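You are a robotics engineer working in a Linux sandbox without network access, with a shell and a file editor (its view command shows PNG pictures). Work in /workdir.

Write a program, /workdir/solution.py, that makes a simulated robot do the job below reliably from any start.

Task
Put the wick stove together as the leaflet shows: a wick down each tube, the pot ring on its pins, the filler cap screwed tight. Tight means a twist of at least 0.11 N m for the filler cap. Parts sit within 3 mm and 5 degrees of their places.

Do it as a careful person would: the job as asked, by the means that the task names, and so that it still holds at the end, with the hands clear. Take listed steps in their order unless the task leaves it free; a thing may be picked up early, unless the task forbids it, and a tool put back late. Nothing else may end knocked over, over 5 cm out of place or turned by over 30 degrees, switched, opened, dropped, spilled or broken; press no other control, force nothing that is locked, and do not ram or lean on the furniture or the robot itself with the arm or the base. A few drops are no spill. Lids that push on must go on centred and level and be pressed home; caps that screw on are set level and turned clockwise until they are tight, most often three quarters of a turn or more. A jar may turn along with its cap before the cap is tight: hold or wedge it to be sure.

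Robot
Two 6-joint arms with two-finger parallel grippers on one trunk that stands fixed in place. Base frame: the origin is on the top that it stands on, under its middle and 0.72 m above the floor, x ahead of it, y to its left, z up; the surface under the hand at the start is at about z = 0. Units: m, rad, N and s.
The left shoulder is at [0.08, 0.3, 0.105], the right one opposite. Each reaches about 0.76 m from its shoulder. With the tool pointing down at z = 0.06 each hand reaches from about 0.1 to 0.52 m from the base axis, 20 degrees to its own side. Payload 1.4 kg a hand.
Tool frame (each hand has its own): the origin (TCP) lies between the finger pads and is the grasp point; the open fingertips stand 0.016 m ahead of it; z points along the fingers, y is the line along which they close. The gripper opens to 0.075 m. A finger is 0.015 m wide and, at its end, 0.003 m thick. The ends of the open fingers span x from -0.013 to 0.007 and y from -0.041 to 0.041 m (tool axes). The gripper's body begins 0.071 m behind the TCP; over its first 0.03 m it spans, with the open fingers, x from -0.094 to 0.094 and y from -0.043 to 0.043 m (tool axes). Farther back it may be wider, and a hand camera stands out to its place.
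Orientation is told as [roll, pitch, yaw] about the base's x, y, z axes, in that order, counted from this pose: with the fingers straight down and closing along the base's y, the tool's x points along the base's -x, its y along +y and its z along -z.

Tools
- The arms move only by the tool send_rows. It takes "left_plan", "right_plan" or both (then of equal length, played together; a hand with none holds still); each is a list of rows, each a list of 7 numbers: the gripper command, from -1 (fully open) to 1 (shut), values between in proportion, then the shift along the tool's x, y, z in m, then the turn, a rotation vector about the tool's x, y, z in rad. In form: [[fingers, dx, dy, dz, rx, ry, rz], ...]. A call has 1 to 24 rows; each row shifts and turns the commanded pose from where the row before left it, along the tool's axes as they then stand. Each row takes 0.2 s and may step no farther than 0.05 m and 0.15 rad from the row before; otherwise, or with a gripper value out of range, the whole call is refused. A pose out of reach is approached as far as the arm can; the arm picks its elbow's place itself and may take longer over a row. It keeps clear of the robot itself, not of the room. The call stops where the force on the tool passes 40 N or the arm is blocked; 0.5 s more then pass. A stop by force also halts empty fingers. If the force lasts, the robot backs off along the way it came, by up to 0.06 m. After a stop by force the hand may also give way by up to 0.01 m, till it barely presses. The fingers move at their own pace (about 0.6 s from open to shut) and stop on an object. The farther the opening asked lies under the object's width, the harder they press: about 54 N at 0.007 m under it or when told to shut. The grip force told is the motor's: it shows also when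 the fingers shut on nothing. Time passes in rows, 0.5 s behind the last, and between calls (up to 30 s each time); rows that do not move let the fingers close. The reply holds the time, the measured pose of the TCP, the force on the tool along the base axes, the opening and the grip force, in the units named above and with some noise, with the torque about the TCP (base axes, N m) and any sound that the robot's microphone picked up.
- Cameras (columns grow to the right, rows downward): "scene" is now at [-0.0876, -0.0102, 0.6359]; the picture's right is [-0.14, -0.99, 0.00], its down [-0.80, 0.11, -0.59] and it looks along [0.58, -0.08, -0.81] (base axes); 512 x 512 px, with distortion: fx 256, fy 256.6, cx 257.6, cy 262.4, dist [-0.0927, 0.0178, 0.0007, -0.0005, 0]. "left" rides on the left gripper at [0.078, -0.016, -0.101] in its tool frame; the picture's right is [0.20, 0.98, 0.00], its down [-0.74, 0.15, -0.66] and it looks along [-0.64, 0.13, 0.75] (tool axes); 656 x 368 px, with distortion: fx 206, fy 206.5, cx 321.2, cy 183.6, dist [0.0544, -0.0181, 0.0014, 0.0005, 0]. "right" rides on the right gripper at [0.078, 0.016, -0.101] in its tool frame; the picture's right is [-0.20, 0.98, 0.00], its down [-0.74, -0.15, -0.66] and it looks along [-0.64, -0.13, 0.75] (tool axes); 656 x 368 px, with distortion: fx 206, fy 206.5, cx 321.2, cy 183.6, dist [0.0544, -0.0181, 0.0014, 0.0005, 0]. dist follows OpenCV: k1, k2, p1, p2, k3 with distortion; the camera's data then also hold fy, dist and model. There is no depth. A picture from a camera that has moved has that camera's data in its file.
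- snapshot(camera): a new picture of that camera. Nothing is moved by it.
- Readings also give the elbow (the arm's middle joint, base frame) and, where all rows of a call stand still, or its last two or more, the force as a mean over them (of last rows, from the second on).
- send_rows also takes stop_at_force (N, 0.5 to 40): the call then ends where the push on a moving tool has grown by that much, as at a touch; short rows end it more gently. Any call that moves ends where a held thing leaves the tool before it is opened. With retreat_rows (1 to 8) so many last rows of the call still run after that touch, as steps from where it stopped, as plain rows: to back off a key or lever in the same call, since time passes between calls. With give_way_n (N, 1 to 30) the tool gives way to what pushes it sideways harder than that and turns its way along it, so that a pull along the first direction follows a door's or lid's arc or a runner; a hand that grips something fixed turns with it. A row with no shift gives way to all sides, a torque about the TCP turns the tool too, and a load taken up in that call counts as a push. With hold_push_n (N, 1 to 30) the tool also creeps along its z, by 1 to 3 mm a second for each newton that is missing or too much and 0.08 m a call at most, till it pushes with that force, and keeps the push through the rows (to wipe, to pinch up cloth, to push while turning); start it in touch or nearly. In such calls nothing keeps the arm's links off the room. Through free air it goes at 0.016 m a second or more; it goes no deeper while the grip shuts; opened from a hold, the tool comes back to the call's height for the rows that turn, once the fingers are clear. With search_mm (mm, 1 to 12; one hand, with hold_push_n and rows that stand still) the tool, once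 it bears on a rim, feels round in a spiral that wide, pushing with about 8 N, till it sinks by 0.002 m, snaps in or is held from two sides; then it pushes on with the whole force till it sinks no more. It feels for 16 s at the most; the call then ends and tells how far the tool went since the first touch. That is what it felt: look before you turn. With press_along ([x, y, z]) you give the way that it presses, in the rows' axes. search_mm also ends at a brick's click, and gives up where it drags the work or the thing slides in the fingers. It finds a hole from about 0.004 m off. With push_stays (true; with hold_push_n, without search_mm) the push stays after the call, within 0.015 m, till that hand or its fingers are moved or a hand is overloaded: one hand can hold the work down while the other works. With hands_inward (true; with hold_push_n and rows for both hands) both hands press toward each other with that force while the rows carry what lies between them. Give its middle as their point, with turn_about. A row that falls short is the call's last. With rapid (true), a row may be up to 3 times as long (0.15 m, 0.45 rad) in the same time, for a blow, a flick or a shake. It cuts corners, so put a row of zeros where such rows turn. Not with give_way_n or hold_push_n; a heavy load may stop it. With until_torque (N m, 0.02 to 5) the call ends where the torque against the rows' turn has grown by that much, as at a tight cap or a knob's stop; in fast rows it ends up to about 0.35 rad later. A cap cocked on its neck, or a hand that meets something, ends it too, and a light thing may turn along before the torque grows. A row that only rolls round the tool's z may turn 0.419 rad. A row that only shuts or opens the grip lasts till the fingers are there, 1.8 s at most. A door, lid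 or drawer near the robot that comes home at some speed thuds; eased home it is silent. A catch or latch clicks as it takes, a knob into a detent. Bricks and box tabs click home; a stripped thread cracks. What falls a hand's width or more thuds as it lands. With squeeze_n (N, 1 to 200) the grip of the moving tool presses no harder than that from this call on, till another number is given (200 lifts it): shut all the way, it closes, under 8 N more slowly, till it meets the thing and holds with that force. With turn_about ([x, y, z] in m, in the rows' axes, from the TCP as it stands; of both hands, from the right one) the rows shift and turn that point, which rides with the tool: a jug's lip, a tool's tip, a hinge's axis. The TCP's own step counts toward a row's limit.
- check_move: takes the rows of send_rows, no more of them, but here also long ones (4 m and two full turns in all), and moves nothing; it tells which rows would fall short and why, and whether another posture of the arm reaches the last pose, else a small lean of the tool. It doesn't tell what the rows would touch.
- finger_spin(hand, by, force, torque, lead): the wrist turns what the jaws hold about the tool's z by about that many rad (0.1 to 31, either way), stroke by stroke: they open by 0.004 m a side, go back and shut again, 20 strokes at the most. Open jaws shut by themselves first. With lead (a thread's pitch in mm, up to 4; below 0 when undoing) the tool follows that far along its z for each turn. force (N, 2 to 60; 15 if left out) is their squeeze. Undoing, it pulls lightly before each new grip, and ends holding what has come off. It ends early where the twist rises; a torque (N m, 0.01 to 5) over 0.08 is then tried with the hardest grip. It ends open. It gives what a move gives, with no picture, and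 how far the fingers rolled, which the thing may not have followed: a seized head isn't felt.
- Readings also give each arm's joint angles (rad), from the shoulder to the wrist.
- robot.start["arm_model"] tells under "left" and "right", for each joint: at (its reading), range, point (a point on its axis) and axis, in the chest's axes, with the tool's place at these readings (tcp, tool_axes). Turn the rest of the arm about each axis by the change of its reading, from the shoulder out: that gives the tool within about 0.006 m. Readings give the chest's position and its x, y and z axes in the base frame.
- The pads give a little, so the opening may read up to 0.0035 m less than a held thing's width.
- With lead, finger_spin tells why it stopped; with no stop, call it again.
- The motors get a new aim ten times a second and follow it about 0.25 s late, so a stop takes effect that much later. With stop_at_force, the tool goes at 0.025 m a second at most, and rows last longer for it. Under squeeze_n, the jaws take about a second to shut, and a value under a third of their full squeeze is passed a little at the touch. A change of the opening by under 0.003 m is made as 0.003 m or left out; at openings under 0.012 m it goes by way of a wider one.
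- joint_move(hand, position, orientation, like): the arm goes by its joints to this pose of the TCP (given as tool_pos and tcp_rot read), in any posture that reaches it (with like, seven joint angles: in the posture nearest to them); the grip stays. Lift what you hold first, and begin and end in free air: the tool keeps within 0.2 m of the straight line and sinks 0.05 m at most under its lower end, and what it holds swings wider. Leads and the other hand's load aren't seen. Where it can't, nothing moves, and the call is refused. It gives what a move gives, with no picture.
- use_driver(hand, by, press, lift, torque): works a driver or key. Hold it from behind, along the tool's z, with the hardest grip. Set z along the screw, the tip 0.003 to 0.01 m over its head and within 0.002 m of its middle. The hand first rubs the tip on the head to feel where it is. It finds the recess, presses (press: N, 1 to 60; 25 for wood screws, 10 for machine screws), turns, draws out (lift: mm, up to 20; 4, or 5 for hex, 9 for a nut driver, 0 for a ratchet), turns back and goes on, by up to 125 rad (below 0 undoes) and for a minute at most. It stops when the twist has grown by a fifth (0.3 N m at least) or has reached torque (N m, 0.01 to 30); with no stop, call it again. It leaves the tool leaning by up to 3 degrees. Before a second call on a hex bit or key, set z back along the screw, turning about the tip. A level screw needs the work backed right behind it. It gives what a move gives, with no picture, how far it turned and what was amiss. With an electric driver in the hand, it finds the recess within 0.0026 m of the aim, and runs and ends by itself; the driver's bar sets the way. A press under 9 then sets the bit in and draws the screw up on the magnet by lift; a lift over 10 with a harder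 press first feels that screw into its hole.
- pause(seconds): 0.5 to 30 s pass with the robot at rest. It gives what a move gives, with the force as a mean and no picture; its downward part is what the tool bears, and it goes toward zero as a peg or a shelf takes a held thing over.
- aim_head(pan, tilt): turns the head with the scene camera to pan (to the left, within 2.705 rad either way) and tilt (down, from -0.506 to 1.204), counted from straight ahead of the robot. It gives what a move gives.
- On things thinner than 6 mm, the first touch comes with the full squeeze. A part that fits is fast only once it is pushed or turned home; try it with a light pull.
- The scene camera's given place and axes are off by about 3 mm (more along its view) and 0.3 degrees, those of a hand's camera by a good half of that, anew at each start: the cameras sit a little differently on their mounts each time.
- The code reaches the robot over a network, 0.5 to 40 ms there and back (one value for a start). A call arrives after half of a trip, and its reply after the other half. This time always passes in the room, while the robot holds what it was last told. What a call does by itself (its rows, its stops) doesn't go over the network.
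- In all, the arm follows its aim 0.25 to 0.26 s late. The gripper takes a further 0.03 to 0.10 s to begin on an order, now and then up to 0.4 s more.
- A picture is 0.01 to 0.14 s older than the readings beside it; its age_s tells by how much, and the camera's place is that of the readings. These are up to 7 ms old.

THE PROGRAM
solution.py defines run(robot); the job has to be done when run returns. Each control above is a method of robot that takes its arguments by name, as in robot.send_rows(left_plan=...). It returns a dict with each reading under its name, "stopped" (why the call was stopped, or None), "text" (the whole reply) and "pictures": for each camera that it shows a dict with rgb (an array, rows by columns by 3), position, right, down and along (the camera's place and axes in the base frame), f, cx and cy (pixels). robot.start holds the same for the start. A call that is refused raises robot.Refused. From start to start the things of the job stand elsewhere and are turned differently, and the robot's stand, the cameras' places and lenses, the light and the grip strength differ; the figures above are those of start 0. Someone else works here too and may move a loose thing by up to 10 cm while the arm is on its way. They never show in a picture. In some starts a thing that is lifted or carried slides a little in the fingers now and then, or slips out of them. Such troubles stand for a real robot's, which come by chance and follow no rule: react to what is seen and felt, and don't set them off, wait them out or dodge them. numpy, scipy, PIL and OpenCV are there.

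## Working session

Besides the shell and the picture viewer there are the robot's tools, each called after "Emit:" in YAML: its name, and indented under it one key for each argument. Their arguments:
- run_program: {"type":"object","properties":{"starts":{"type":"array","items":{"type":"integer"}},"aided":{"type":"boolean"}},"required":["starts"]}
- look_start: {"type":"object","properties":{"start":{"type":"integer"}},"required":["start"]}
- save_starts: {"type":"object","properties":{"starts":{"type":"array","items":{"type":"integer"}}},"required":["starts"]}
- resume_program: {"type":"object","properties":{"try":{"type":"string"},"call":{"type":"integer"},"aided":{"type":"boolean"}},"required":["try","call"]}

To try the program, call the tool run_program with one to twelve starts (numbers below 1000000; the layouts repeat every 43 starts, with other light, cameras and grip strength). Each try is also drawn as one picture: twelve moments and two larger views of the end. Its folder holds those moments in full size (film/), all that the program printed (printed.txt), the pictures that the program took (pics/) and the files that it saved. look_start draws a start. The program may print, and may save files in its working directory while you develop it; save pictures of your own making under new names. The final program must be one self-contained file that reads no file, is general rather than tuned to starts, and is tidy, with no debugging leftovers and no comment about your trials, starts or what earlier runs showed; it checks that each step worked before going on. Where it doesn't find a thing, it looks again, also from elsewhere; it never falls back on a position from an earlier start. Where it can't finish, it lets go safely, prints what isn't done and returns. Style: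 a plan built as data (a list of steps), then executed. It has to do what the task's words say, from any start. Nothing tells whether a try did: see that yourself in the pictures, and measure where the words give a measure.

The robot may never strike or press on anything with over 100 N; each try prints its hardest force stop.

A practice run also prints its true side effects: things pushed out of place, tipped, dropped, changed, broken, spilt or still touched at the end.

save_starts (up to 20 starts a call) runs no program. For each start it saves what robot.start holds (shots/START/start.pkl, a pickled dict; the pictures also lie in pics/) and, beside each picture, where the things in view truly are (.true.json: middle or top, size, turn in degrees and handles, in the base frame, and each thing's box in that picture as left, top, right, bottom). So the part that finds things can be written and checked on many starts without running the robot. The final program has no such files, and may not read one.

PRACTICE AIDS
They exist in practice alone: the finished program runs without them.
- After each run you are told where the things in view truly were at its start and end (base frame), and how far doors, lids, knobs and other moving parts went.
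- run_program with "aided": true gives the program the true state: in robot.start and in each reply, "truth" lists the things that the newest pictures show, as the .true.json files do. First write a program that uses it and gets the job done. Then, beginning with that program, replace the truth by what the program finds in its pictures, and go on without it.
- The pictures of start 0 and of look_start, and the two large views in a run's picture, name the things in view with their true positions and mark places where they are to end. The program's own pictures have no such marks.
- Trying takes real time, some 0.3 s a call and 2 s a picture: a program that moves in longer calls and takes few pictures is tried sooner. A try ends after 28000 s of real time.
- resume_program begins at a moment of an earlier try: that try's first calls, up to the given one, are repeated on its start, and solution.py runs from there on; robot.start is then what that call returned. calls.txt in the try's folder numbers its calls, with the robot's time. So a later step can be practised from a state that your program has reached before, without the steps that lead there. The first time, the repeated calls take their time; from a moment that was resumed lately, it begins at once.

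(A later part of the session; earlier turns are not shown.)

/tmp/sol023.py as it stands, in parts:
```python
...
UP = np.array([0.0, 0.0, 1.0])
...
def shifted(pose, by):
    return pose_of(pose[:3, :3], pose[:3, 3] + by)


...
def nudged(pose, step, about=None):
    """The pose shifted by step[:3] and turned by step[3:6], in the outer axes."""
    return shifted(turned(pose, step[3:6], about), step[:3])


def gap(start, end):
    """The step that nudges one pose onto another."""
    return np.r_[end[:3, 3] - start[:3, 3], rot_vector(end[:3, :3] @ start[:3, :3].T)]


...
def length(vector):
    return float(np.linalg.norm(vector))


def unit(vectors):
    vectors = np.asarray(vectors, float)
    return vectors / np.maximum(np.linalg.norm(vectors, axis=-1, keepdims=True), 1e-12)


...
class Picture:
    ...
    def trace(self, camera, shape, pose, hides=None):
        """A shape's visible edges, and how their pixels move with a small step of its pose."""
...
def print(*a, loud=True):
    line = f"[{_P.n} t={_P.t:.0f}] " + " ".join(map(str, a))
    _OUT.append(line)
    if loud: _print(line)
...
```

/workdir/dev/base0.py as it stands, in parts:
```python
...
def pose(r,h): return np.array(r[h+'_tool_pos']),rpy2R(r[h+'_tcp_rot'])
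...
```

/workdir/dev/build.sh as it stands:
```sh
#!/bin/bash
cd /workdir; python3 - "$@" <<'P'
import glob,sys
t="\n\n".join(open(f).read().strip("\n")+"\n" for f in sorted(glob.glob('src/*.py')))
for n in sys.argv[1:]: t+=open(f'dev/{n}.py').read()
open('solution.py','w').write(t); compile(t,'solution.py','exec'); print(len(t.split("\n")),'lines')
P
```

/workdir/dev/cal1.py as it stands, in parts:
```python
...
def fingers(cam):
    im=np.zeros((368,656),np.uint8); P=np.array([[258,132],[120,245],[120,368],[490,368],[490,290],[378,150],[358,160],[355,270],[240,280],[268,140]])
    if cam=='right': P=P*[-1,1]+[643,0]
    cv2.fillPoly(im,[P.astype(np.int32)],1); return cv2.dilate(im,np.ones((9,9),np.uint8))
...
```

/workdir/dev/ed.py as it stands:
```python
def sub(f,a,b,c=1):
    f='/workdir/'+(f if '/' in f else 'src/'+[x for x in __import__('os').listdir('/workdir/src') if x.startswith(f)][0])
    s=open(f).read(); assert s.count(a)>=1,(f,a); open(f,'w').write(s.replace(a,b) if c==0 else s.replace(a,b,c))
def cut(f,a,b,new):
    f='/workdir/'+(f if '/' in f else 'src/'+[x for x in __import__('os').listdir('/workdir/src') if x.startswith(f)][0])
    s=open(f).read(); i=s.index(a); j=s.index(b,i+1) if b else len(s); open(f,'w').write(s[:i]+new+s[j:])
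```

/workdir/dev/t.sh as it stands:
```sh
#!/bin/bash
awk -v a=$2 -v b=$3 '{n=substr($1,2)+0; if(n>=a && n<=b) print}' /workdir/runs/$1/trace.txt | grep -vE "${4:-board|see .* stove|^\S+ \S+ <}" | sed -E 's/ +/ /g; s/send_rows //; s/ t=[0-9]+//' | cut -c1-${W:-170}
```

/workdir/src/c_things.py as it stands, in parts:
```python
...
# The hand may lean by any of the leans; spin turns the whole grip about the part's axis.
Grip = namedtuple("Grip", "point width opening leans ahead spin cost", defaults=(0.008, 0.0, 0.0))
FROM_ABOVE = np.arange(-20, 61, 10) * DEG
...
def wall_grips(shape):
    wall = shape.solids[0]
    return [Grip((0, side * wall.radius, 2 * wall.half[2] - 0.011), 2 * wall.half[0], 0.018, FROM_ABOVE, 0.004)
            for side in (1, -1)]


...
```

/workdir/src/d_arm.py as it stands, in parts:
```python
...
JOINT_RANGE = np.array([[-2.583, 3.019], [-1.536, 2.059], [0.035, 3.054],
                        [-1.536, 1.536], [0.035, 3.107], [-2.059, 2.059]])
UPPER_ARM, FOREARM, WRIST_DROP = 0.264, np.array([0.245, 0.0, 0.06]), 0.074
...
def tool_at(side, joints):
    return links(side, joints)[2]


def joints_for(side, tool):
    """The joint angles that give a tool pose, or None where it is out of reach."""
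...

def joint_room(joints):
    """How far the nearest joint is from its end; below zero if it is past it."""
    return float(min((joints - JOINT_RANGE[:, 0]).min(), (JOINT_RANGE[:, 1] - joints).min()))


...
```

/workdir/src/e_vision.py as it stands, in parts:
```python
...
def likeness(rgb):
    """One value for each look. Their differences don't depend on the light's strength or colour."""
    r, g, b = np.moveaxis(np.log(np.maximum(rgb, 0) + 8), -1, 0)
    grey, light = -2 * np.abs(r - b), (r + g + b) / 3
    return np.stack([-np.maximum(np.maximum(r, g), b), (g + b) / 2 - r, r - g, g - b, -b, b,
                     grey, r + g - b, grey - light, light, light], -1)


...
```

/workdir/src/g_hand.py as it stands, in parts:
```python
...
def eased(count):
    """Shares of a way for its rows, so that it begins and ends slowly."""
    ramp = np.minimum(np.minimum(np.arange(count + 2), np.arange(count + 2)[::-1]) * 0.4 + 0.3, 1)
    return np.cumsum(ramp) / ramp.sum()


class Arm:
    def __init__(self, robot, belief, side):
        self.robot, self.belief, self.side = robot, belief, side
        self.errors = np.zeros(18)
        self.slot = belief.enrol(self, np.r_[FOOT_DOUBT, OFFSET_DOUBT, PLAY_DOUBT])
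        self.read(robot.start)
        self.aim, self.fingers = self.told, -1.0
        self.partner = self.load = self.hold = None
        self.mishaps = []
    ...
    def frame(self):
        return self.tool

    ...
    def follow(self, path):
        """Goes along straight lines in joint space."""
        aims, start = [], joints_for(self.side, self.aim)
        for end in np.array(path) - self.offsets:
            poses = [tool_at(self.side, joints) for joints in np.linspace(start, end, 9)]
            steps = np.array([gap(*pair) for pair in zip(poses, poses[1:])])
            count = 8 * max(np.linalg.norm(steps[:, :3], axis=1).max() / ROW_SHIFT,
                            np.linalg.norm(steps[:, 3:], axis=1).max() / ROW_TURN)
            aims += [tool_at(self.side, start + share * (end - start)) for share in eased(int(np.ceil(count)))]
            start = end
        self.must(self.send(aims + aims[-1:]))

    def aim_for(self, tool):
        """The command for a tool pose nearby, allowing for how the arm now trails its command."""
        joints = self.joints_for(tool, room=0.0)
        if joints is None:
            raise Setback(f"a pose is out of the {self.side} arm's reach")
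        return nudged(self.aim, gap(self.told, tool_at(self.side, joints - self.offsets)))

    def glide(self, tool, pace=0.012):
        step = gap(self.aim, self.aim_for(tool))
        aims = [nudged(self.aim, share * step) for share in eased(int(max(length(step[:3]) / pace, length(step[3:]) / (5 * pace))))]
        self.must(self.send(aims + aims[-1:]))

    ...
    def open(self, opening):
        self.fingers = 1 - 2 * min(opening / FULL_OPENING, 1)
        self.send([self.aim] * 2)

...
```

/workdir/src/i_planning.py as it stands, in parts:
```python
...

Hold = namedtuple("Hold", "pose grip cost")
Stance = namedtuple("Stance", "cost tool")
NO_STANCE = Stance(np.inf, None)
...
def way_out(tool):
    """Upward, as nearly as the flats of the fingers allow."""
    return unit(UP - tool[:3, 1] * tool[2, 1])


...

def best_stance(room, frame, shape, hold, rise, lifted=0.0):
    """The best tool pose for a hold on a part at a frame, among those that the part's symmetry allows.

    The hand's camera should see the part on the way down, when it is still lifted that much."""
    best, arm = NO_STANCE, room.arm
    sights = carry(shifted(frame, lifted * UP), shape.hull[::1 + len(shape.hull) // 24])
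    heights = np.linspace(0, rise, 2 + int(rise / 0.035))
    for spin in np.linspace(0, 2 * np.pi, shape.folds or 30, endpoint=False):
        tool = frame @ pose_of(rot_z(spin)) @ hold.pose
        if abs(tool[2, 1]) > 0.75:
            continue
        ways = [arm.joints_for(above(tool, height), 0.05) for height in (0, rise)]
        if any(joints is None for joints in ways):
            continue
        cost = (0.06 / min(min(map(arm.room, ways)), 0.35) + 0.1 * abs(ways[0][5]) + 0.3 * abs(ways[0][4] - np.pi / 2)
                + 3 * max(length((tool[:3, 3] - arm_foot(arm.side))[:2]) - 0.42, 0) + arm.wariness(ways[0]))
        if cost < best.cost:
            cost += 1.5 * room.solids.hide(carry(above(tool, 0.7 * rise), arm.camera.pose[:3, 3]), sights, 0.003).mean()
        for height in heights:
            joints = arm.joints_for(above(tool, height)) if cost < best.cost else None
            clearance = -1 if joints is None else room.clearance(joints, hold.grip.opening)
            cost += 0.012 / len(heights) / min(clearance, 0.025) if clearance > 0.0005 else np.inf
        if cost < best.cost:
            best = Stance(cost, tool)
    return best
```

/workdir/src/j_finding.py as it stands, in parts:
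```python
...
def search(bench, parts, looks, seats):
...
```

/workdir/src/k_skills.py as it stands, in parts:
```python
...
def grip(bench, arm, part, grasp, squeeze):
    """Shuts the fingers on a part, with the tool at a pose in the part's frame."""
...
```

```bash
cd /workdir; W=200 dev/t.sh 025_start23 246 256; W=200 dev/t.sh 025_start59 243 250;  W=200 dev/t.sh 023_start14 235 244; for r in runs/02[3-5]*; do [ -f $r/trace.txt ] && echo $r $(grep -A40 "  move flame" $r/trace.txt | grep -A4 squeeze_n | grep -oE "w=[0-9.]+ g=[0-9.]+|tilt [0-9]+/[0-9]+" | head -4); done
```

```text
[246] right rows=7 p=[ 0.2305 -0.2744 0.0892] F=[0.9, 0.7, 0.7] T=[0.0, 0.0, -0.02] w=0.034 g=0.0 
[247] see right flame spreader: True 0.65/93 0.66/94 moved 1.0mm 0.4deg | err [ 1.2 0.2 -0.2] tilt 1/0 z [0.015, 0.04]
[248] right rows=4 p=[ 0.2309 -0.2768 0.0711] F=[-0.9, 2.0, 0.7] T=[-0.03, 0.06, -0.02] w=0.034 g=0.1 
[249] see right flame spreader: True 0.69/95 0.73/95 moved 0.5mm 0.5deg | err [ 1.4 0.2 -0.2] tilt 1/0 z [0.015, 0.04]
[250] right rows=5 p=[ 0.2332 -0.2769 0.0426] F=[-0.1, 0.3, 1.1] T=[-0.01, 0.03, -0.01] w=0.034 g=0.0 
[251] right rows=3 p=[ 0.233 -0.2763 0.0425] F=[0.6, 0.4, 0.6] T=[0.03, 0.0, 0.01] w=0.034 g=0.1 
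[252] right rows=3 p=[ 0.2326 -0.2776 0.0419] F=[0.7, 1.0, -0.1] T=[0.0, -0.04, -0.02] w=0.034 g=0.1 
[253] right rows=3 p=[ 0.2321 -0.2765 0.0418] F=[1.1, 0.3, 0.1] T=[0.02, -0.01, 0.0] w=0.034 g=0.1 
[254] right rows=4 p=[ 0.2319 -0.2765 0.0415] F=[0.1, -0.6, 0.2] T=[0.01, -0.04, -0.02] w=0.0169 g=26.1 {'squeeze_n': 30} 
[255] right rows=6 p=[ 0.2304 -0.2763 0.0856] F=[-1.3, -0.6, -2.4] T=[0.01, -0.05, -0.07] w=0.0004 g=0.1 stopped in row 5 (right hand): the held thing left the tool; the commanded pose is now the meas
[255] setback: the right arm stopped: stopped in row 5 (right hand): the held thing left the tool; the commanded pose is now the measured one
[255] > recover 
[256] right rows=2 p=[ 0.2304 -0.2761 0.0855] F=[0.8, 0.7, 0.0] T=[-0.03, 0.0, 0.01] w=0.0344 g=0.1 
[243] right rows=18 p=[ 0.1662 -0.4041 0.0932] F=[0.8, -0.7, 0.7] T=[0.01, 0.01, 0.01] w=0.0335 g=0.0 
[244] see right flame spreader: True 0.72/95 0.73/94 moved 1.2mm 0.7deg | err [-1.6 -2.6 -0.7] tilt 26/26 z [-0.005, 0.049]
[245] right rows=4 p=[ 0.1695 -0.4055 0.0741] F=[-2.2, -1.0, -1.6] T=[0.01, -0.05, 0.07] w=0.0335 g=0.0 
[246] see right flame spreader: True 0.73/91 0.73/92 moved 0.5mm 0.3deg | err [-1.5 -2.8 -0.9] tilt 26/26 z [-0.005, 0.049]
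[247] right rows=5 p=[ 0.172 -0.4116 0.0465] F=[-0.2, -0.3, 0.4] T=[0.05, 0.0, 0.04] w=0.0335 g=0.1 
[248] right rows=4 p=[ 0.1717 -0.4129 0.0458] F=[0.2, 0.5, -0.8] T=[-0.02, -0.04, 0.01] w=0.017 g=29.8 {'squeeze_n': 30} 
[249] right rows=7 p=[ 0.1673 -0.4035 0.0859] F=[1.1, -0.1, 1.4] T=[0.01, 0.02, 0.0] w=0.0 g=7.5 stopped in row 5 (right hand): the held thing left the tool; the commanded pose is now the measured one
[249] setback: the right arm stopped: stopped in row 5 (right hand): the held thing left the tool; the commanded pose is now the measured one
[249] > recover 
[250] right rows=2 p=[ 0.1673 -0.4034 0.0857] F=[0.3, 0.6, -1.2] T=[0.01, -0.01, 0.0] w=0.034 g=0.1 
[235] right rows=11 p=[ 0.1161 -0.4377 0.0909] F=[2.4, 0.0, 0.3] T=[0.03, -0.01, -0.03] w=0.0327 g=0.1 
[236] see right flame spreader: True 0.73/91 0.73/91 moved 1.3mm 1.4deg | err [-3.7 2.4 -0.7] tilt 26/26 z [-0.008, 0.051]
[237] right rows=4 p=[ 0.1148 -0.4346 0.0709] F=[-1.5, 1.8, 0.0] T=[0.02, 0.04, -0.01] w=0.0327 g=0.0 
[238] see right flame spreader: True 0.72/90 0.73/90 moved 0.1mm 0.2deg | err [-3.7 2.5 -0.7] tilt 26/26 z [-0.008, 0.051]
[239] right rows=5 p=[ 0.114 -0.4361 0.0416] F=[0.4, 1.0, 0.9] T=[0.02, 0.03, 0.0] w=0.0327 g=0.0 
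[240] right rows=4 p=[ 0.1143 -0.4353 0.0409] F=[0.7, -0.7, -0.1] T=[-0.03, 0.06, 0.01] w=0.0171 g=26.3 {'squeeze_n': 30} 
[241] right rows=7 p=[ 0.1153 -0.4342 0.0866] F=[0.5, 0.6, -1.5] T=[-0.05, 0.02, 0.0] w=0.0171 g=26.1 
[242] see right flame spreader: True 0.78/67 0.78/67 moved 1.1mm 0.2deg | err [-3.3 2.6 0.9] tilt 26/25 z [0.038, 0.096]
[242] > set_down flame spreader flame spreader 
[243] right rows=24 p=[ 0.2086 -0.4069 0.1367] F=[-1.0, -0.2, -1.6] T=[-0.03, -0.03, 0.0] w=0.0 g=0.1 stopped in row 10 (right hand): the held thing left the tool; the commanded pose is now the measur
[243] setback: the right arm stopped: stopped in row 10 (right hand): the held thing left the tool; the commanded pose is now the measured one
[243] > recover 
[244] right rows=2 p=[ 0.2086 -0.4071 0.1369] F=[0.1, 0.6, -0.5] T=[-0.01, -0.01, 0.01] w=0.0338 g=0.0 
runs/023_start1 w=0.017 g=28.3 w=0.017 g=27.6 tilt 1/0
runs/023_start14 w=0.0171 g=26.3 w=0.0171 g=26.1 tilt 26/25 w=0.0171 g=25.9
runs/023_start16 w=0.0168 g=30.8 w=0.0168 g=30.6 tilt 26/26
runs/023_start18 w=0.0169 g=28.9 w=0.017 g=29.1 tilt 1/1
runs/023_start19 w=0.017 g=27.9 w=0.017 g=27.6 tilt 2/1
runs/023_start27 w=0.017 g=27.5 w=0.017 g=27.5 tilt 1/1
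runs/023_start34 w=0.017 g=26.4 w=0.017 g=26.1 tilt 1/1
runs/023_start36 w=0.0169 g=28.1 w=0.0169 g=28.1 tilt 32/33
runs/023_start4 w=0.017 g=26.8 w=0.017 g=25.9 tilt 2/1
runs/023_start6
runs/025_start23 w=0.0169 g=26.1 w=0.0004 g=0.1 w=0.0169 g=26.5 w=0.0169 g=26.3
runs/025_start44
runs/025_start47 w=0.0169 g=27.4 w=0.0169 g=27.5 tilt 2/1
runs/025_start49 w=0.017 g=31.3 w=0.017 g=31.3 tilt 1/1
runs/025_start59 w=0.017 g=29.8 w=0.0 g=7.5 w=0.017 g=30.9 w=0.017 g=30.2
runs/025_start70 w=0.0169 g=28.9 w=0.0169 g=29.8 tilt 1/1
runs/025_start77 w=0.017 g=26.4 w=0.017 g=26.6 tilt 1/1
runs/025_start79 w=0.0171 g=28.2 w=0.0171 g=28.2 tilt 31/32
```

```bash
cd /workdir/dev; RAW=1 C=4 O=360 S=90 python3 ov.py 025_start23 "flame spreader" 249 266 274 277 2>&1 | tail -3; W=120 ./t.sh 025_start23 262 280 | grep see
```

```text
none at 266
none at 274
none at 277
[265] see right flame spreader: True 0.71/92 0.71/92 moved 0.9mm 0.7deg | err [0.4 2.7 0.6] tilt 1/0 z [0.015, 0.04]
[267] see right flame spreader: True 0.75/94 0.76/94 moved 0.2mm 0.2deg | err [0.4 2.5 0.7] tilt 1/0 z [0.015, 0.04]
[272] see right flame spreader: True 0.73/67 0.73/66 moved 0.9mm 0.5deg | err [1.5 2.9 1.7] tilt 1/1 z [0.059, 0.085]
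[275] see right flame spreader: True 0.69/67 0.70/67 moved 0.5mm 1.3deg | err [1.6 2.6 0.8] tilt 1/1 z [0.201, 0.227]
[276] see left flame spreader: True 0.52/50 moved 0.6mm 0.4deg | err [1.3 2.4 1.2] tilt 0/1 z [0.201, 0.227]
[278] see right flame spreader: True 0.70/67 0.72/67 moved 0.1mm 0.3deg | err [1.3 1.8 1. ] tilt 0/1 z [0.188, 0.214]
[279] see left flame spreader: True 0.46/50 moved 0.8mm 0.2deg | err [1. 1.4 1.3] tilt 0/1 z [0.188, 0.214]
```

```bash
cd /workdir; python3 - <<'E'
import glob,re
for f in sorted(glob.glob('runs/02[0-5]*/trace.txt')):
    held=None;cnt=0
    for l in open(f):
        m=re.search(r'send_rows (\w+) .*squeeze_n',l)
        if m and '200' not in l.split('squeeze_n')[1]: held=m.group(1);cnt=0
        if '> let_go' in l or 'recover' in l: held=None
        m=re.search(r'see (\w+) (wick|inner sleeve|flame spreader|wind shield|outer sleeve|pot ring|filler cap): (\w+) (.*) moved ([\d.]+)mm ([\d.]+)deg(.*)',l)
        if m and held==m.group(1):
            cnt+=1
            if m.group(3)!='True' or (float(m.group(5))>2.5 or float(m.group(6))>3.5): print(f[5:17],l.split(']')[0],cnt,m.group(2),m.group(3),m.group(4),m.group(5),m.group(6),m.group(7)[:45])
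E
```

```text
021_start12/ [162 t=340 1 wick True 0.56/37 0.68/36 3.5 5.0  | err [-4.2  1.4  3.8] tilt 5/0 z [0.058, 0.
021_start12/ [456 t=748 4 filler cap True 0.45/31 0.63/33 4.2 9.9  | err [-0.6  3.  -3.3] tilt 10/1 z [0.087, 0
021_start12/ [463 t=764 5 filler cap True 0.88/46 0.91/45 3.2 1.7  | err [-0.4  0.5 -0. ] tilt 2/0 z [0.079, 0.
021_start12/ [513 t=844 10 filler cap True 0.74/41 0.83/39 3.5 0.7  | err [-1.1  1.1  0.4] tilt 1/0 z [0.076, 0.
022_start0/t [136 t=282 2 wick True 0.54/15 0.72/21 12.6 12.0  | err [-4.2 -1.1 -3.1] tilt 12/2 z [0.132, 0
022_start0/t [139 t=285 3 wick None  0.0 0.0 
022_start0/t [242 t=420 1 inner sleeve True 0.43/152 0.55/153 3.0 1.0  | err [0.9 2.8 3.2] tilt 91/91 z [0.046, 0.1
022_start0/t [247 t=429 3 inner sleeve False 0.36/153 0.39/152 0.0 0.0 
022_start0/t [381 t=628 2 outer sleeve True 0.85/100 0.84/100 4.1 3.2  | err [1.4 2.1 0.9] tilt 2/2 z [0.206, 0.29]
022_start1/t [245 t=371 1 inner sleeve False 0.33/147 0.34/148 0.0 0.0 
022_start1/t [249 t=379 3 inner sleeve False 0.37/146 0.39/150 0.0 0.0 
022_start16/ [228 t=373 2 inner sleeve False 0.37/129 0.39/129 0.0 0.0 
022_start16/ [231 t=375 3 inner sleeve False 0.36/129 0.39/128 0.0 0.0 
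022_start16/ [234 t=376 4 inner sleeve False 0.37/129 0.40/127 0.0 0.0 
022_start16/ [306 t=474 3 wind shield False 0.37/150 0.37/150 0.0 0.0 
022_start27/ [142 t=263 6 wick True 0.78/34 0.78/33 2.7 0.4  | err [-0.  -1.4 -0.2] tilt 0/1 z [0.119, 0.
022_start27/ [277 t=420 1 inner sleeve True 0.53/148 0.53/148 2.7 0.9  | err [0.3 2.2 2.3] tilt 90/90 z [0.055, 0.1
022_start27/ [282 t=429 3 inner sleeve False 0.35/148 0.37/150 0.0 0.0 
022_start27/ [419 t=626 1 outer sleeve True 0.67/66 0.69/67 2.9 1.7  | err [ 2.5 -0.8 -0.6] tilt 2/2 z [0.059, 0.
022_start5/t [331 t=498 6 outer sleeve False 0.36/106 0.15/105 0.0 0.0 
022_start5/t [459 t=708 12 filler cap True 0.81/48 0.89/47 1.1 3.7  | err [-0.5  1.3 -0.3] tilt 4/0 z [0.075, 0.
023_start1/t [145 t=379 1 wick True 0.64/36 0.73/35 2.4 5.0  | err [-3.9  1.   3.5] tilt 5/1 z [0.059, 0.
023_start1/t [237 t=514 1 inner sleeve False 0.30/148 0.31/148 0.0 0.0 
023_start1/t [369 t=795 1 wind shield True 0.63/170 0.64/170 3.9 1.4  | err [-0.4  0.8  1.1] tilt 2/2 z [0.05, 0.1
023_start1/t [475 t=956 1 filler cap True 0.79/53 0.83/44 1.9 3.6  | err [-1.4  3.6  0.4] tilt 177/180 z [0.044
023_start1/t [525 t=1037 7 filler cap True 0.72/29 0.76/29 4.1 1.2  | err [-0.5  5.1  0.8] tilt 1/179 z [0.085, 
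023_start18/ [270 t=448 2 inner sleeve True 0.68/90 0.77/87 4.9 0.4  | err [ 3.4 -4.   0.3] tilt 2/2 z [0.127, 0.
023_start18/ [276 t=451 4 inner sleeve True 0.50/122 0.67/89 3.5 0.2  | err [ 2.2 -1.2  0.7] tilt 1/1 z [0.118, 0.
023_start19/ [46 t=146 1 wick True 0.70/37 0.82/36 2.8 4.8  | err [-2.8  0.4  2.5] tilt 5/0 z [0.059, 0.
023_start19/ [222 t=405 1 inner sleeve True 0.47/146 0.49/146 3.9 0.4  | err [2.1 0.9 1.8] tilt 90/90 z [0.062, 0.1
023_start19/ [225 t=412 2 inner sleeve False 0.31/144 0.36/139 0.0 0.0 
023_start19/ [227 t=414 3 inner sleeve False 0.30/145 0.37/144 0.0 0.0 
023_start19/ [294 t=557 3 flame spreader True 0.40/66 0.70/71 4.1 1.0  | err [ 0.2 -0.1  1.2] tilt 2/0 z [0.179, 0.
023_start19/ [318 t=594 1 wind shield True 0.61/169 0.62/169 4.8 0.8  | err [ 1.  -0.6  0.9] tilt 2/2 z [0.046, 0.
023_start19/ [321 t=601 2 wind shield False 0.30/167 0.32/167 0.0 0.0 
023_start19/ [359 t=660 2 outer sleeve True 0.39/169 0.36/169 3.6 2.6  | err [ 0.5 -1.3  1.1] tilt 1/1 z [0.21, 0.2
023_start19/ [400 t=721 2 pot ring True 0.49/180 0.32/178 3.0 3.9  | err [-0.4 -0.3  1.2] tilt 3/3 z [0.213, 0.
023_start27/ [219 t=386 3 inner sleeve False 0.31/146 0.39/144 0.0 0.0 
023_start27/ [333 t=579 1 outer sleeve True 0.44/167 0.48/166 2.8 0.9  | err [ 1.1 -0.4  1. ] tilt 1/2 z [0.057, 0.
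023_start34/ [223 t=387 1 inner sleeve True 0.50/147 0.51/147 2.9 0.5  | err [0.1 2.7 2.9] tilt 90/90 z [0.062, 0.1
023_start34/ [251 t=441 1 inner sleeve True 0.74/85 0.45/120 4.8 1.8  | err [-0.1  0.6 -4. ] tilt 90/90 z [0.071, 
023_start34/ [270 t=462 6 inner sleeve True 0.63/69 0.62/75 4.5 2.1  | err [2.1 1.9 0.1] tilt 2/1 z [0.12, 0.196]
023_start34/ [336 t=563 1 wind shield True 0.60/171 0.61/172 3.6 0.4  | err [-2.2  3.5  3.1] tilt 2/2 z [0.046, 0.
023_start34/ [338 t=568 2 wind shield True 0.47/173 0.56/173 3.7 0.6  | err [-0.5  0.4  0.3] tilt 2/2 z [0.21, 0.2
023_start34/ [416 t=683 2 pot ring True 0.59/170 0.64/170 3.0 3.4  | err [-0.2  0.7  1.7] tilt 2/2 z [0.213, 0.
023_start36/ [158 t=313 1 wick True 0.53/34 0.61/33 1.8 6.1  | err [-2.7  1.4  1.4] tilt 6/1 z [0.061, 0.
023_start36/ [351 t=591 1 wind shield True 0.59/169 0.60/169 5.0 1.2  | err [-2.1  0.1  1.9] tilt 2/2 z [0.049, 0.
023_start4/t [297 t=511 1 wind shield True 0.64/167 0.65/167 3.3 0.5  | err [-1.5 -0.7  3.3] tilt 11/11 z [0.05, 0
023_start4/t [337 t=566 1 outer sleeve True 0.49/164 0.52/163 3.6 1.7  | err [1.8 0.8 0.9] tilt 2/2 z [0.057, 0.142
023_start6/t [263 t=552 1 inner sleeve True 0.33/130 0.46/130 5.5 2.4  | err [-1.   2.3  2.7] tilt 92/92 z [0.04, 0
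023_start6/t [266 t=558 2 inner sleeve True 0.49/130 0.69/130 2.9 1.3  | err [-1.9  0.7  1.4] tilt 91/91 z [0.052, 
025_start23/ [383 t=638 2 pot ring True 0.57/277 0.61/277 3.3 4.2  | err [15.8  0.6 -0.6] tilt 8/8 z [0.205, 0.
025_start44/ [234 t=514 1 inner sleeve True 0.35/149 0.38/149 2.6 1.5  | err [-0.2  0.1  3.4] tilt 90/91 z [0.041, 
025_start44/ [240 t=524 3 inner sleeve True 0.38/149 0.61/143 2.8 2.2  | err [-1.  -0.4  1.7] tilt 91/91 z [0.012, 
025_start47/ [275 t=478 1 wind shield True 0.62/168 0.63/168 4.0 1.2  | err [-1.8 -0.7  2.5] tilt 10/10 z [0.054, 
025_start49/ [81 t=224 1 wick True 0.83/38 0.88/38 2.7 1.5  | err [ 2.6  0.3 -0.5] tilt 2/1 z [0.068, 0.
025_start49/ [113 t=269 1 wick True 0.51/35 0.62/34 1.7 6.8  | err [-1.7  0.8  1.7] tilt 7/0 z [0.06, 0.1
025_start49/ [480 t=820 1 filler cap True 0.70/35 0.88/35 3.2 9.9  | err [ 2.   0.7 -0.7] tilt 77/89 z [0.041, 
025_start77/ [247 t=466 1 inner sleeve True 0.40/120 0.74/85 4.7 2.2  | err [ 0.4 -0.8 -4.4] tilt 89/90 z [0.069, 
025_start77/ [363 t=661 1 outer sleeve True 0.69/87 0.59/89 4.1 1.5  | err [ 0.1  0.9 -0.8] tilt 3/2 z [0.052, 0.
025_start79/ [270 t=449 2 flame spreader True 0.36/84 0.68/66 3.7 3.6  | err [ 1.   1.2 -0.3] tilt 5/2 z [0.201, 0.
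025_start79/ [301 t=493 1 wind shield True 0.65/153 0.66/153 3.9 0.8  | err [0.1 0.8 0.9] tilt 2/2 z [0.047, 0.11]
```

```bash
cd /workdir; W=190 dev/t.sh 025_start44 275 330 | tail -60; tail -25 runs/025_start44/trace.txt | head -12
```

```text
[275] right rows=3 p=[0.3093 0.0809 0.1973] F=[-0.7, 0.4, -1.1] T=[0.01, 0.01, 0.02] w=0.058 g=23.2 
[276] see right inner sleeve: True 0.62/67 0.63/67 moved 0.2mm 0.1deg | err [ 0.5 -0. 0.8] tilt 0/0 z [0.118, 0.193]
[277] see left inner sleeve: True 0.47/84 moved 0.4mm 0.1deg | err [ 0.4 -0.3 0.8] tilt 0/0 z [0.118, 0.193]
[277] off_seat inner sleeve: side 0.8 up 11.9 tilt 0.3
[278] right rows=5 p=[0.31 0.0809 0.1845] F=[0.6, 0.7, 0.9] T=[-0.09, 0.07, -0.03] w=0.058 g=23.5 
[278] off_seat inner sleeve: side 0.9 up -0.7 tilt 0.1
[278] off_seat inner sleeve: side 0.9 up -0.7 tilt 0.1
[278] > let_go right
[279] right rows=2 p=[0.3114 0.0818 0.1854] F=[0.7, 0.9, 0.4] T=[-0.01, 0.0, -0.02] w=0.0749 g=0.0 
[280] right rows=6 p=[0.3119 0.0818 0.2279] F=[0.8, 0.4, -1.2] T=[0.02, -0.01, 0.0] w=0.0749 g=0.1 
[280] > confirm inner sleeve inner sleeve
[281] see left inner sleeve: True 0.47/132 0.47/132 moved 0.4mm 0.2deg | err [-1.2 -0.2 0.9] tilt 0/0 z [0.105, 0.18]
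[282] see right inner sleeve: True 0.44/107 0.50/107 moved 0.7mm 0.2deg | err [-1. -0. 0.4] tilt 0/0 z [0.105, 0.18]
[282] off_seat inner sleeve: side 0.2 up -0.5 tilt 0.2
[282] > fit_part flame spreader flame spreader
[282] > find 
[282] candidate flame spreader: ev 0 wit 0 at [ 0.217 -0.241 0.027] tilt 2 looks 0
[283] right rows=22 p=[ 0.2357 -0.2446 0.164 ] F=[0.0, -0.1, 0.2] T=[0.02, -0.01, 0.04] w=0.0749 g=0.2 
[284] candidate flame spreader: ev 38 wit 1 at [ 0.216 -0.24 0.027] tilt 1 looks 1
[285] right rows=7 p=[ 0.3321 -0.1585 0.1592] F=[-0.9, -0.6, -1.3] T=[0.04, -0.02, 0.0] w=0.0749 g=0.1 
[286] candidate flame spreader: ev 68 wit 2 at [ 0.216 -0.24 0.027] tilt 1 looks 2
[286] off_seat flame spreader: side 332.3 up -161.2 tilt 0.9
[286] > post_watch flame spreader flame spreader 
[287] right rows=24 p=[ 0.3924 -0.0871 0.2775] F=[1.0, -0.3, 1.9] T=[0.0, 0.1, -0.01] w=0.0749 g=0.1 
[288] right rows=1 p=[ 0.3924 -0.0871 0.2773] F=[1.5, 1.1, 0.9] T=[-0.01, 0.02, -0.01] w=0.0749 g=0.0 
[288] move flame spreader left cost 2.5 lean 30 grip (0, 0, 0.02) from [ 0.216 -0.24 0.027] tilt 1
[288] > take flame spreader 
[289] left rows=2 p=[0.2194 0.1973 0.1636] F=[-0.5, -0.2, -0.1] T=[0.05, 0.0, 0.01] w=0.0346 g=0.1 
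[290] left rows=24 p=[ 0.1795 -0.1427 0.2144] F=[-2.6, 6.0, -5.0] T=[-0.05, -0.1, 0.08] w=0.0346 g=0.1 
[291] left rows=10 p=[ 0.211 -0.232 0.09 ] F=[1.6, -5.7, 1.6] T=[0.05, 0.04, -0.04] w=0.0346 g=0.0 
[292] see left flame spreader: False 0.05/87 0.11/84 moved 0.0mm 0.0deg
[292] setback: the flame spreader isn't where it was
[292] > recover 
[293] > fit_part flame spreader flame spreader
[293] > find 
[293] candidate flame spreader: ev 0 wit 0 at [ 0.216 -0.24 0.027] tilt 1 looks 0
[294] left rows=4 p=[ 0.211 -0.2339 0.1214] F=[0.2, 1.8, -0.2] T=[0.0, 0.03, -0.02] w=0.0346 g=0.2 
[294] Traceback (most recent call last):
[294] left errors [ 3.8 -2.5 -1.1] [ 0.2 -0.8 -0. ] [ 0.08 0.08 0.18 0.4 -0.43 -0.98] cam [ 0.0759 -0.0159 -0.0991]
[294] right errors [ 9.9 -1.5 -0.9] [-0.5 -1. -0. ] [-0.15 0.6 0.09 2.55 0.63 -1.42] cam [ 0.0784 0.0151 -0.0976]
[294] stove [0. 0. 0.] [0. 0. 0.]
[294] wick [33.8 19.3 49.7] [-0.1 -0.2 0. ]
[294] wick [-0.3 39.2 49.8] [-0. -0.2 -0. ]
[294] wick [-33.9 19.7 50.1] [-0. -0.3 0. ]
[294] wick [-34.1 -19.4 49.5] [-0.1 -0.2 0. ]
[294] wick [ -0.5 -39.1 50.5] [0.5 0.3 0. ]
[294] wick [ 33.5 -19.2 50.4] [-0.2 -0.4 -0. ]
[294] inner sleeve [-0.1 0.1 90.7] [ 0. 0.2 -0. ]
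[294] flame spreader [-101.7 -316.3 -0.4] [ 0.9 0.3 -61.1]
[294] wind shield [ 88.7 329.7 0.3] [ 0.1 0. -120.6]
[294] outer sleeve [-125.6 279.7 -1.4] [ 23.3 0.2 -178.1]
[294] pot ring [ 103.1 -326.2 12.2] [ 0.5 -0. -0. ]
[294] filler cap [-171.4 -222.9 3.9] [ 0.6 178. 1.6]
[294] finished; cpu 229
           ~~~~~~~~~~^^^^^^^^^
  File "solution.py", line 875, in follow
    poses = [tool_at(self.side, joints) for joints in np.linspace(start, end, 9)]
                                                      ~~~~~~~~~~~^^^^^^^^^^^^^^^
    delta = np.subtract(stop, start, dtype=type(dt))
TypeError: unsupported operand type(s) for -: 'float' and 'NoneType'

[294 t=621] left errors [ 3.8 -2.5 -1.1] [ 0.2 -0.8 -0. ] [ 0.08  0.08  0.18  0.4  -0.43 -0.98] cam [ 0.0759 -0.0159 -0.0991]
[294 t=621] right errors [ 9.9 -1.5 -0.9] [-0.5 -1.  -0. ] [-0.15  0.6   0.09  2.55  0.63 -1.42] cam [ 0.0784  0.0151 -0.0976]
[294 t=621] stove [0. 0. 0.] [0. 0. 0.]
[294 t=621] board [ 44.8 -10.4   0.3] [ 0.  -0.  -0.1]
```

```bash
cd /workdir; W=190 dev/t.sh 025_start59 334 372 | tail -70
```

```text
[334] left rows=24 p=[0.3454 0.0837 0.3183] F=[0.1, 0.4, 1.1] T=[0.0, 0.03, -0.03] w=0.0 g=40.3 stopped in row 18 (left hand): the held thing left the tool; the commanded pose is now the mea
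[334] setback: the left arm stopped: stopped in row 18 (left hand): the held thing left the tool; the commanded pose is now the measured one
[334] > recover 
[335] left rows=2 p=[0.3455 0.0838 0.3182] F=[-0.4, 0.0, 0.3] T=[0.0, 0.0, 0.04] w=0.018 g=0.0 
[336] > fit_part outer sleeve outer sleeve
[336] > find 
[336] candidate outer sleeve: ev 0 wit 0 at [0.316 0.045 0.289] tilt 8 looks 0
[337] left rows=3 p=[0.346 0.0844 0.3345] F=[-0.3, 0.2, -1.6] T=[-0.01, -0.02, 0.0] w=0.018 g=0.0 
[338] left rows=14 p=[0.2946 0.153 0.3071] F=[-0.1, 1.1, -0.1] T=[-0.03, -0.03, -0.04] w=0.018 g=0.0 
[339] candidate outer sleeve: ev 29 wit 1 at [0.475 0.247 0.064] tilt 90 looks 1
[340] left rows=14 p=[0.4958 0.1828 0.1653] F=[-0.1, 0.1, -1.6] T=[0.03, -0.04, -0.01] w=0.018 g=0.0 
[341] candidate outer sleeve: ev 62 wit 2 at [0.473 0.247 0.066] tilt 91 looks 2
[341] off_seat outer sleeve: side 349.5 up -40.9 tilt 89.1
[341] > post_watch outer sleeve outer sleeve 
[342] right rows=8 p=[ 0.3469 -0.1263 0.2198] F=[-1.0, -0.1, -1.4] T=[-0.02, -0.03, -0.01] w=0.034 g=0.0 
[342] move outer sleeve left cost 3.5 lean 50 grip (0, 0.0494, 0.0692) from [0.473 0.247 0.066] tilt 89
[342] > take outer sleeve 
[343] left rows=2 p=[0.4959 0.1826 0.1655] F=[-1.9, 0.6, -0.5] T=[0.05, -0.01, 0.01] w=0.018 g=0.1 
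[344] left rows=24 p=[0.45 0.2487 0.1362] F=[1.7, -0.9, -0.3] T=[0.0, 0.05, 0.02] w=0.018 g=0.1 
[345] left rows=4 p=[0.4442 0.2419 0.1312] F=[1.0, -0.7, 0.1] T=[0.0, 0.02, 0.03] w=0.018 g=0.0 
[346] see left outer sleeve: True 0.76/91 0.77/91 moved 2.2mm 1.5deg | err [2.1 0.9 0.3] tilt 90/90 z [0.005, 0.127]
[347] left rows=5 p=[0.4569 0.2239 0.1274] F=[-0.4, 0.4, 1.6] T=[-0.02, -0.02, -0.01] w=0.018 g=0.2 
[348] see left outer sleeve: True 0.53/91 0.82/86 moved 6.7mm 0.1deg | err [ 2.4 0.7 -0.1] tilt 91/90 z [0.0, 0.132]
[349] left rows=6 p=[0.4841 0.1943 0.1198] F=[-0.9, -0.4, 3.9] T=[-0.04, 0.03, -0.07] w=0.0175 g=0.1 
[350] left rows=5 p=[0.4854 0.1947 0.1184] F=[-1.5, -1.3, 8.0] T=[-0.05, 0.07, 0.01] w=0.0173 g=0.0 
[351] left rows=3 p=[0.4857 0.1934 0.1197] F=[1.4, -0.3, 4.6] T=[-0.04, 0.11, -0.05] w=0.0175 g=0.1 
[351] setback: something is in the way of the left hand
[351] > recover 
[352] > fit_part outer sleeve outer sleeve
[352] > find 
[352] candidate outer sleeve: ev 0 wit 0 at [0.477 0.241 0.066] tilt 91 looks 0
[353] left rows=5 p=[0.4707 0.2029 0.1257] F=[0.2, 0.0, -0.7] T=[0.03, -0.04, -0.02] w=0.018 g=0.1 
[354] left rows=7 p=[0.5365 0.259 0.186 ] F=[-4.5, 0.7, -2.6] T=[0.02, -0.06, -0.06] w=0.018 g=0.1 
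[355] candidate outer sleeve: ev 40 wit 1 at [0.489 0.222 0.067] tilt 90 looks 1
[356] left rows=18 p=[0.3772 0.209 0.1883] F=[-0.5, -0.6, -1.3] T=[0.03, -0.06, -0.01] w=0.018 g=0.1 
[357] candidate outer sleeve: ev 67 wit 1 at [0.489 0.222 0.067] tilt 90 looks 2
[358] left rows=19 p=[0.5259 0.1681 0.1964] F=[0.5, -0.4, 0.6] T=[0.04, 0.03, -0.02] w=0.018 g=0.1 
[359] candidate outer sleeve: ev 90 wit 2 at [0.49 0.223 0.066] tilt 90 looks 3
[359] off_seat outer sleeve: side 337.6 up -39.7 tilt 89.9
[359] > post_watch outer sleeve outer sleeve 
[359] move outer sleeve left cost 4.5 lean 50 grip (0, 0.0494, 0.0692) from [0.49 0.223 0.066] tilt 90
[359] > take outer sleeve 
[360] left rows=2 p=[0.5258 0.168 0.1963] F=[0.1, -0.2, 0.4] T=[-0.01, 0.03, 0.02] w=0.018 g=0.0 
[361] left rows=24 p=[0.4754 0.2121 0.1406] F=[0.0, -0.1, 0.7] T=[-0.02, 0.06, 0.04] w=0.018 g=0.1 
[362] left rows=9 p=[0.4726 0.2014 0.1396] F=[1.1, -0.8, 0.0] T=[-0.04, 0.04, -0.04] w=0.018 g=0.0 
[363] see left outer sleeve: True 0.78/91 0.80/91 moved 1.0mm 1.0deg | err [1.1 0.4 0.6] tilt 91/90 z [-0.006, 0.138]
[364] left rows=5 p=[0.4787 0.1907 0.1239] F=[-2.0, 0.6, 0.1] T=[0.03, 0.05, 0.03] w=0.018 g=0.0 
[365] see left outer sleeve: True 0.75/120 0.51/170 moved 1.9mm 0.8deg | err [0. 1.6 1.5] tilt 90/90 z [-0.007, 0.138]
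[366] left rows=6 p=[0.4964 0.1701 0.093 ] F=[0.9, 0.0, 2.2] T=[0.03, 0.02, -0.02] w=0.0177 g=0.1 
[367] left rows=4 p=[0.4862 0.1747 0.077 ] F=[-0.4, 0.0, 1.1] T=[-0.03, -0.06, -0.02] w=0.018 g=0.2 
[368] left rows=3 p=[0.4848 0.1783 0.073 ] F=[-2.2, -0.1, 1.2] T=[-0.01, -0.06, 0.05] w=0.018 g=0.0 
[369] left rows=3 p=[0.4842 0.1782 0.0717] F=[-3.5, 1.7, 0.0] T=[-0.01, -0.08, 0.0] w=0.018 g=0.0 
[370] left rows=3 p=[0.4884 0.175 0.0766] F=[0.7, 0.4, -0.7] T=[-0.04, 0.04, 0.02] w=0.018 g=0.0 
[370] setback: something is in the way of the left hand
[370] > recover 
[371] > fit_part outer sleeve outer sleeve
[371] > find 
[371] candidate outer sleeve: ev 0 wit 0 at [0.491 0.222 0.066] tilt 90 looks 0
[372] left rows=6 p=[0.4894 0.175 0.1479] F=[0.0, -0.2, -2.4] T=[-0.03, -0.06, 0.0] w=0.018 g=0.0 
```

```bash
cd /workdir/dev; cat ed.py; grep -n "above(\|way_out" ../src/*.py | cut -c1-190; cd ..; python3 - <<'E'
import glob,re,collections
D=collections.defaultdict(list)
for f in sorted(glob.glob('runs/02[3-5]*/trace.txt')):
    last=None
    for l in open(f):
        m=re.search(r'off_seat (.*): side ([\d.]+) up ([-\d.]+)',l)
        if m: last=(m.group(1),float(m.group(3)))
        if '< set_down' in l and last: D[last[0]].append(last[1])
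for k,v in D.items(): v=sorted(v); print(k,len(v),v[:3],v[len(v)//2],v[-6:])
E
```

```text
def sub(f,a,b,c=1):
    f='/workdir/'+(f if '/' in f else 'src/'+[x for x in __import__('os').listdir('/workdir/src') if x.startswith(f)][0])
    s=open(f).read(); assert s.count(a)>=1,(f,a); open(f,'w').write(s.replace(a,b) if c==0 else s.replace(a,b,c))
def cut(f,a,b,new):
    f='/workdir/'+(f if '/' in f else 'src/'+[x for x in __import__('os').listdir('/workdir/src') if x.startswith(f)][0])
    s=open(f).read(); i=s.index(a); j=s.index(b,i+1) if b else len(s); open(f,'w').write(s[:i]+new+s[j:])
../src/i_planning.py:200:def way_out(tool):
../src/i_planning.py:205:def above(tool, height):
../src/i_planning.py:206:    return shifted(tool, height * way_out(tool))
../src/i_planning.py:220:        ways = [arm.joints_for(above(tool, height), 0.05) for height in (0, rise)]
../src/i_planning.py:226:            cost += 1.5 * room.solids.hide(carry(above(tool, 0.7 * rise), arm.camera.pose[:3, 3]), sights, 0.003).mean()
../src/i_planning.py:228:            joints = arm.joints_for(above(tool, height)) if cost < best.cost else None
../src/k_skills.py:20:               for joints in (room.arm.joints_for(above(tool, height), 0.1) for height in heights))
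../src/k_skills.py:120:    tools = [above(move.setting, height) for height in np.linspace(0, step.rise - step.release, 3)]
../src/k_skills.py:121:    tools += [above(move.taking, height) for height in (0, 0.05) if move.taking is not None]
../src/k_skills.py:155:    travel(bench, arm, arm.joints_for(above(tool, rise)))
../src/k_skills.py:159:        arm.glide(above(part.frame() @ grasp, height))
../src/k_skills.py:171:    arm.glide(above(arm.tool, rise))
../src/k_skills.py:185:    arm.glide(above(arm.tool, 0.045))
../src/k_skills.py:206:    travel(bench, arm, arm.joints_for(above(tool_for(part, frame, setting), 0.05)))
../src/k_skills.py:209:        arm.glide(above(tool_for(part, frame, setting), height), 0.006)
wick 108 [5.2, 6.0, 6.2] 8.1 [9.2, 9.2, 9.3, 9.6, 10.2, 11.1]
inner sleeve 17 [-1.1, -1.0, -0.9] -0.5 [-0.4, -0.4, -0.3, -0.2, -0.1, 1.5]
flame spreader 17 [-165.9, -1.6, -1.3] -1.0 [-0.8, -0.7, -0.5, -0.2, -0.1, -0.0]
wind shield 16 [-0.5, -0.5, -0.3] 0.0 [0.1, 0.1, 0.3, 0.3, 0.4, 1.0]
outer sleeve 17 [-90.3, -90.3, -0.6] -0.3 [-0.2, 0.0, -0.0, 0.2, 0.3, 0.6]
pot ring 16 [-167.3, 0.9, 0.9] 1.8 [1.9, 1.9, 2.1, 2.2, 2.4, 2.5]
filler cap 32 [5.7, 6.0, 6.2] 6.9 [12.1, 15.4, 15.5, 15.5, 19.0, 19.1]
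```

```bash
cd /workdir/dev; cp -r ../src /tmp/src_before; cat > /tmp/e.py <<'E'
from ed import *
# reach
sub('d_','''def joint_room(joints):
    """How far the nearest joint is from its end; below zero if it is past it."""
    return float(min((joints - JOINT_RANGE[:, 0]).min(), (JOINT_RANGE[:, 1] - joints).min()))''',
'''def joint_room(joints):
    """How far the nearest joint is from its end, or the arm from being stretched out; below zero if a joint is past it."""
    bend = joints[2] - np.arctan2(FOREARM[2], FOREARM[0])
    return float(min((joints - JOINT_RANGE[:, 0]).min(), (JOINT_RANGE[:, 1] - joints).min(), 0.3 * bend * abs(bend)))''')
sub('g_','''class Arm:''','''def straight(start, end, pace):
    """Poses along a line, about a pace apart."""
    step = gap(start, end)
    return [nudged(start, share * step) for share in eased(int(max(length(step[:3]) / pace, length(step[3:]) / (5 * pace))))]


class Arm:''')
sub('g_','''        aims, start = [], joints_for(self.side, self.aim)
''','''        aims, start = [], joints_for(self.side, self.aim)
        if start is None:
            aims, start = straight(self.aim, tool_at(self.side, self.motors), 0.02), self.motors
''')
sub('g_','''        step = gap(self.aim, self.aim_for(tool))
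        aims = [nudged(self.aim, share * step) for share in eased(int(max(length(step[:3]) / pace, length(step[3:]) / (5 * pace))))]
''','''        aims = straight(self.aim, self.aim_for(tool), pace)
''')
# way out of a lying tube
sub('i_','''Hold = namedtuple("Hold", "pose grip cost")
Stance''','''class Hold(namedtuple("Hold", "pose grip cost")):
    """A tool pose in a part's frame, with its grip."""

    def above(self, tool, height):
        """The tool drawn back upward, as nearly as the flats of the fingers allow; out of a lying tube, along the fingers."""
        in_lying_tube = self.grip.on_wall and abs(tool[2, :3] @ self.pose[2, :3]) < 0.8
        return shifted(tool, height * (-tool[:3, 2] if in_lying_tube else unit(UP - tool[:3, 1] * tool[2, 1])))


Stance''')
cut('i_','def way_out(tool):','def best_stance','')
sub('i_','(above(tool','(hold.above(tool',0)
sub('k_','joints_for(above(tool, height), 0.1)','joints_for(hold.above(tool, height), 0.1)')
sub('k_','[above(move.','[move.hold.above(move.',0)
sub('k_','(above(tool, rise))','(hold.above(tool, rise))')
sub('k_','arm.glide(above(part.frame() @ grasp','arm.glide(hold.above(part.frame() @ grasp')
sub('k_','(above(arm.tool','(arm.hold.above(arm.tool',0)
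sub('k_','(above(tool_for','(arm.hold.above(tool_for',0)
sub('c_','''Grip = namedtuple("Grip", "point width opening leans ahead spin cost", defaults=(0.008, 0.0, 0.0))''',
'''Grip = namedtuple("Grip", "point width opening leans ahead spin cost on_wall", defaults=(0.008, 0.0, 0.0, False))''')
sub('c_','0.018, FROM_ABOVE, 0.004)\n','0.018, FROM_ABOVE, 0.004, on_wall=True)\n')
# cap look
sub('e_','(g + b) / 2 - r, r - g, g - b','(g + b) / 2 - r, r - 1.5 * g + 0.5 * b, g - b')
E
PYTHONPATH=. python3 /tmp/e.py; ./build.sh hooks; cat lib.py; cat replay.py | head -40
```

```text
2080 lines
import glob,sys,pickle,json,time
for f in sorted(glob.glob('/workdir/src/*.py')): exec(compile(open(f).read(),f,'exec'))
from PIL import Image
np.set_printoptions(precision=4,suppress=True,linewidth=220)
def draw(rgb,uv,scale=2,crop=None,col=(255,0,255),im=None):
    x0,y0,x1,y1=crop or (0,0,rgb.shape[1],rgb.shape[0])
    if im is None: im=cv2.resize(np.ascontiguousarray(rgb[y0:y1,x0:x1]),None,fx=scale,fy=scale,interpolation=cv2.INTER_CUBIC)
    for p in uv:
        u=(np.asarray(p)-[x0,y0]+0.5)*scale-0.5
        if np.abs(u).max()<1e4: cv2.circle(im,(int(round(u[0])),int(round(u[1]))),1,col,-1)
    return im
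def label(im,t): cv2.putText(im,str(t),(3,14),0,0.5,(255,255,0),1); return im
def tile(ims,cols,out='/workdir/view/a.png'):
    h=max(i.shape[0] for i in ims);w=max(i.shape[1] for i in ims); W=np.zeros((h*((len(ims)+cols-1)//cols),w*cols,3),np.uint8)
    for k,i in enumerate(ims): W[(k//cols)*h:(k//cols)*h+i.shape[0],(k%cols)*w:(k%cols)*w+i.shape[1]]=i
    Image.fromarray(W).save(out)
def mm(d): return f"{(d[:3]*1000).round(1)} {(d[3:]/DEG).round(2)}"
def around(uv,size,shape):
    c=(np.nanmin(uv,0)+np.nanmax(uv,0))/2; x=int(np.clip(c[0]-size/2,0,shape[1]-size)); y=int(np.clip(c[1]-size/2,0,shape[0]-size)); return (x,y,x+size,y+size)
from ov import *
from collections import Counter,defaultdict
def hides_new(l,pinch):
    eye=l['cam'][:3,3]; b=l['balls']; b=b[np.linalg.norm(b[:,:3]-eye,axis=1)>b[:,3]+0.015]+[0,0,0,0.0015]
    S=Solids([(f,shape_of(n).solids) for n,f in l['all'] if not (n==l['name'] and np.abs(f-l['frame']).max()<1e-9)]+[(np.eye(4),ROBOT_STAND[1:])])
    return lambda P:S.hide(eye,P,0.0015)|balls_hide(b,eye,P)|(np.linalg.norm(P-pinch,axis=1)<0.012)
stats=defaultdict(Counter); bad=[]
for r in sys.argv[1:]:
    run=runs(r); L=pickle.load(open(run+'/log.pkl','rb'))
    for l in L:
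        if l['name'] in('stove','board') or l['who']=='scene' or not l['truth']: continue
        sh=shape_of(l['name']); f=l['frame']; m=carry(f,sh.middle); fr=dict(l['all'])
        os_=[o for o in l['truth'] if l['name'] in o['name']]; tank=[o for o in l['truth'] if o['name']=='stove tank']
        if not os_ or not tank or l['name']=='pot ring': continue
        o=min(os_,key=lambda o:length(m-o['centre'])); off=carry(fr['stove'],[0,-0.021,0.096])-tank[0]['centre']
        if length(m-o['centre']-off)>0.0028 or abs(tilt_of(f)/DEG-o['tilt'])>2.5: continue
        b=l['balls']; d=sh.body.distance(carry(inverse(f),b[:,:3]))-b[:,3]; k=d.argmin(); held=d[k]<0.001
        own=('left' if k<len(b)//2 else 'right')==l['who']
        cat=(l['name'],'held own' if held and own else 'held other' if held else 'seated' if length((m-fr['stove'][:3,3])[:2])<0.135 and m[2]>0.07 else 'loose')
        pinch=carry(f,KINDS[l['name']].grips[0].point) if held and l['name']=='wick' else np.ones(3)*9
        pic=Picture(load_pic(run,l['n'])); H=hides_new(l,pinch)
        lee=lever(-f[:3,:3]@sh.middle); base=lee*doubt(1.2,1.2); sp=base@base.T
        start=nudged(f,base@RANDOM.normal(size=6)*0.6)
        match=fit(pic,l['cam'],sh,start,sp,H)
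        if match is None or match.extent<LEAST_EXTENT: stats[cat]['none']+=1; continue
        if cat[1]!='held other':
            if held:
                axes=l['cam'][:3,:3]; x=unit(np.cross(axes[:,0],UP)); ow=lever(f[:3,3]-(pinch if pinch[0]<9 else m))@np.c_[np.r_[x*0.003,0,0,0],np.r_[UP*0.004,0,0,0],np.r_[0,0,0,axes[:,0]*8*DEG]]
            else: ow=lee*(UNSETTLED if cat[1]=='seated' or l['name']=='wick' else SHIFTED)
            moved=fit(pic,l['cam'],sh,start,sp+ow@ow.T,H)
            if is_clear(moved) and moved.score>match.score+0.08 and moved.evidence>match.evidence+2: match=moved; stats[cat]['slack']+=1
        dist=length(carry(match.pose,sh.middle)-m)
        res='false' if not is_fair(match) else 'jump' if dist>0.0035 else 'ok'
        stats[cat][res]+=1
        if res=='jump' or (res=='false' and cat[1]!='held other'): bad.append(f"{r} {l['n']} {cat} {res} {match.score:.2f}/{match.extent:.0f} {dist*1000:.1f}")
for c in sorted(stats): print(c,dict(stats[c]))
print("\n".join(bad[:40]))
```

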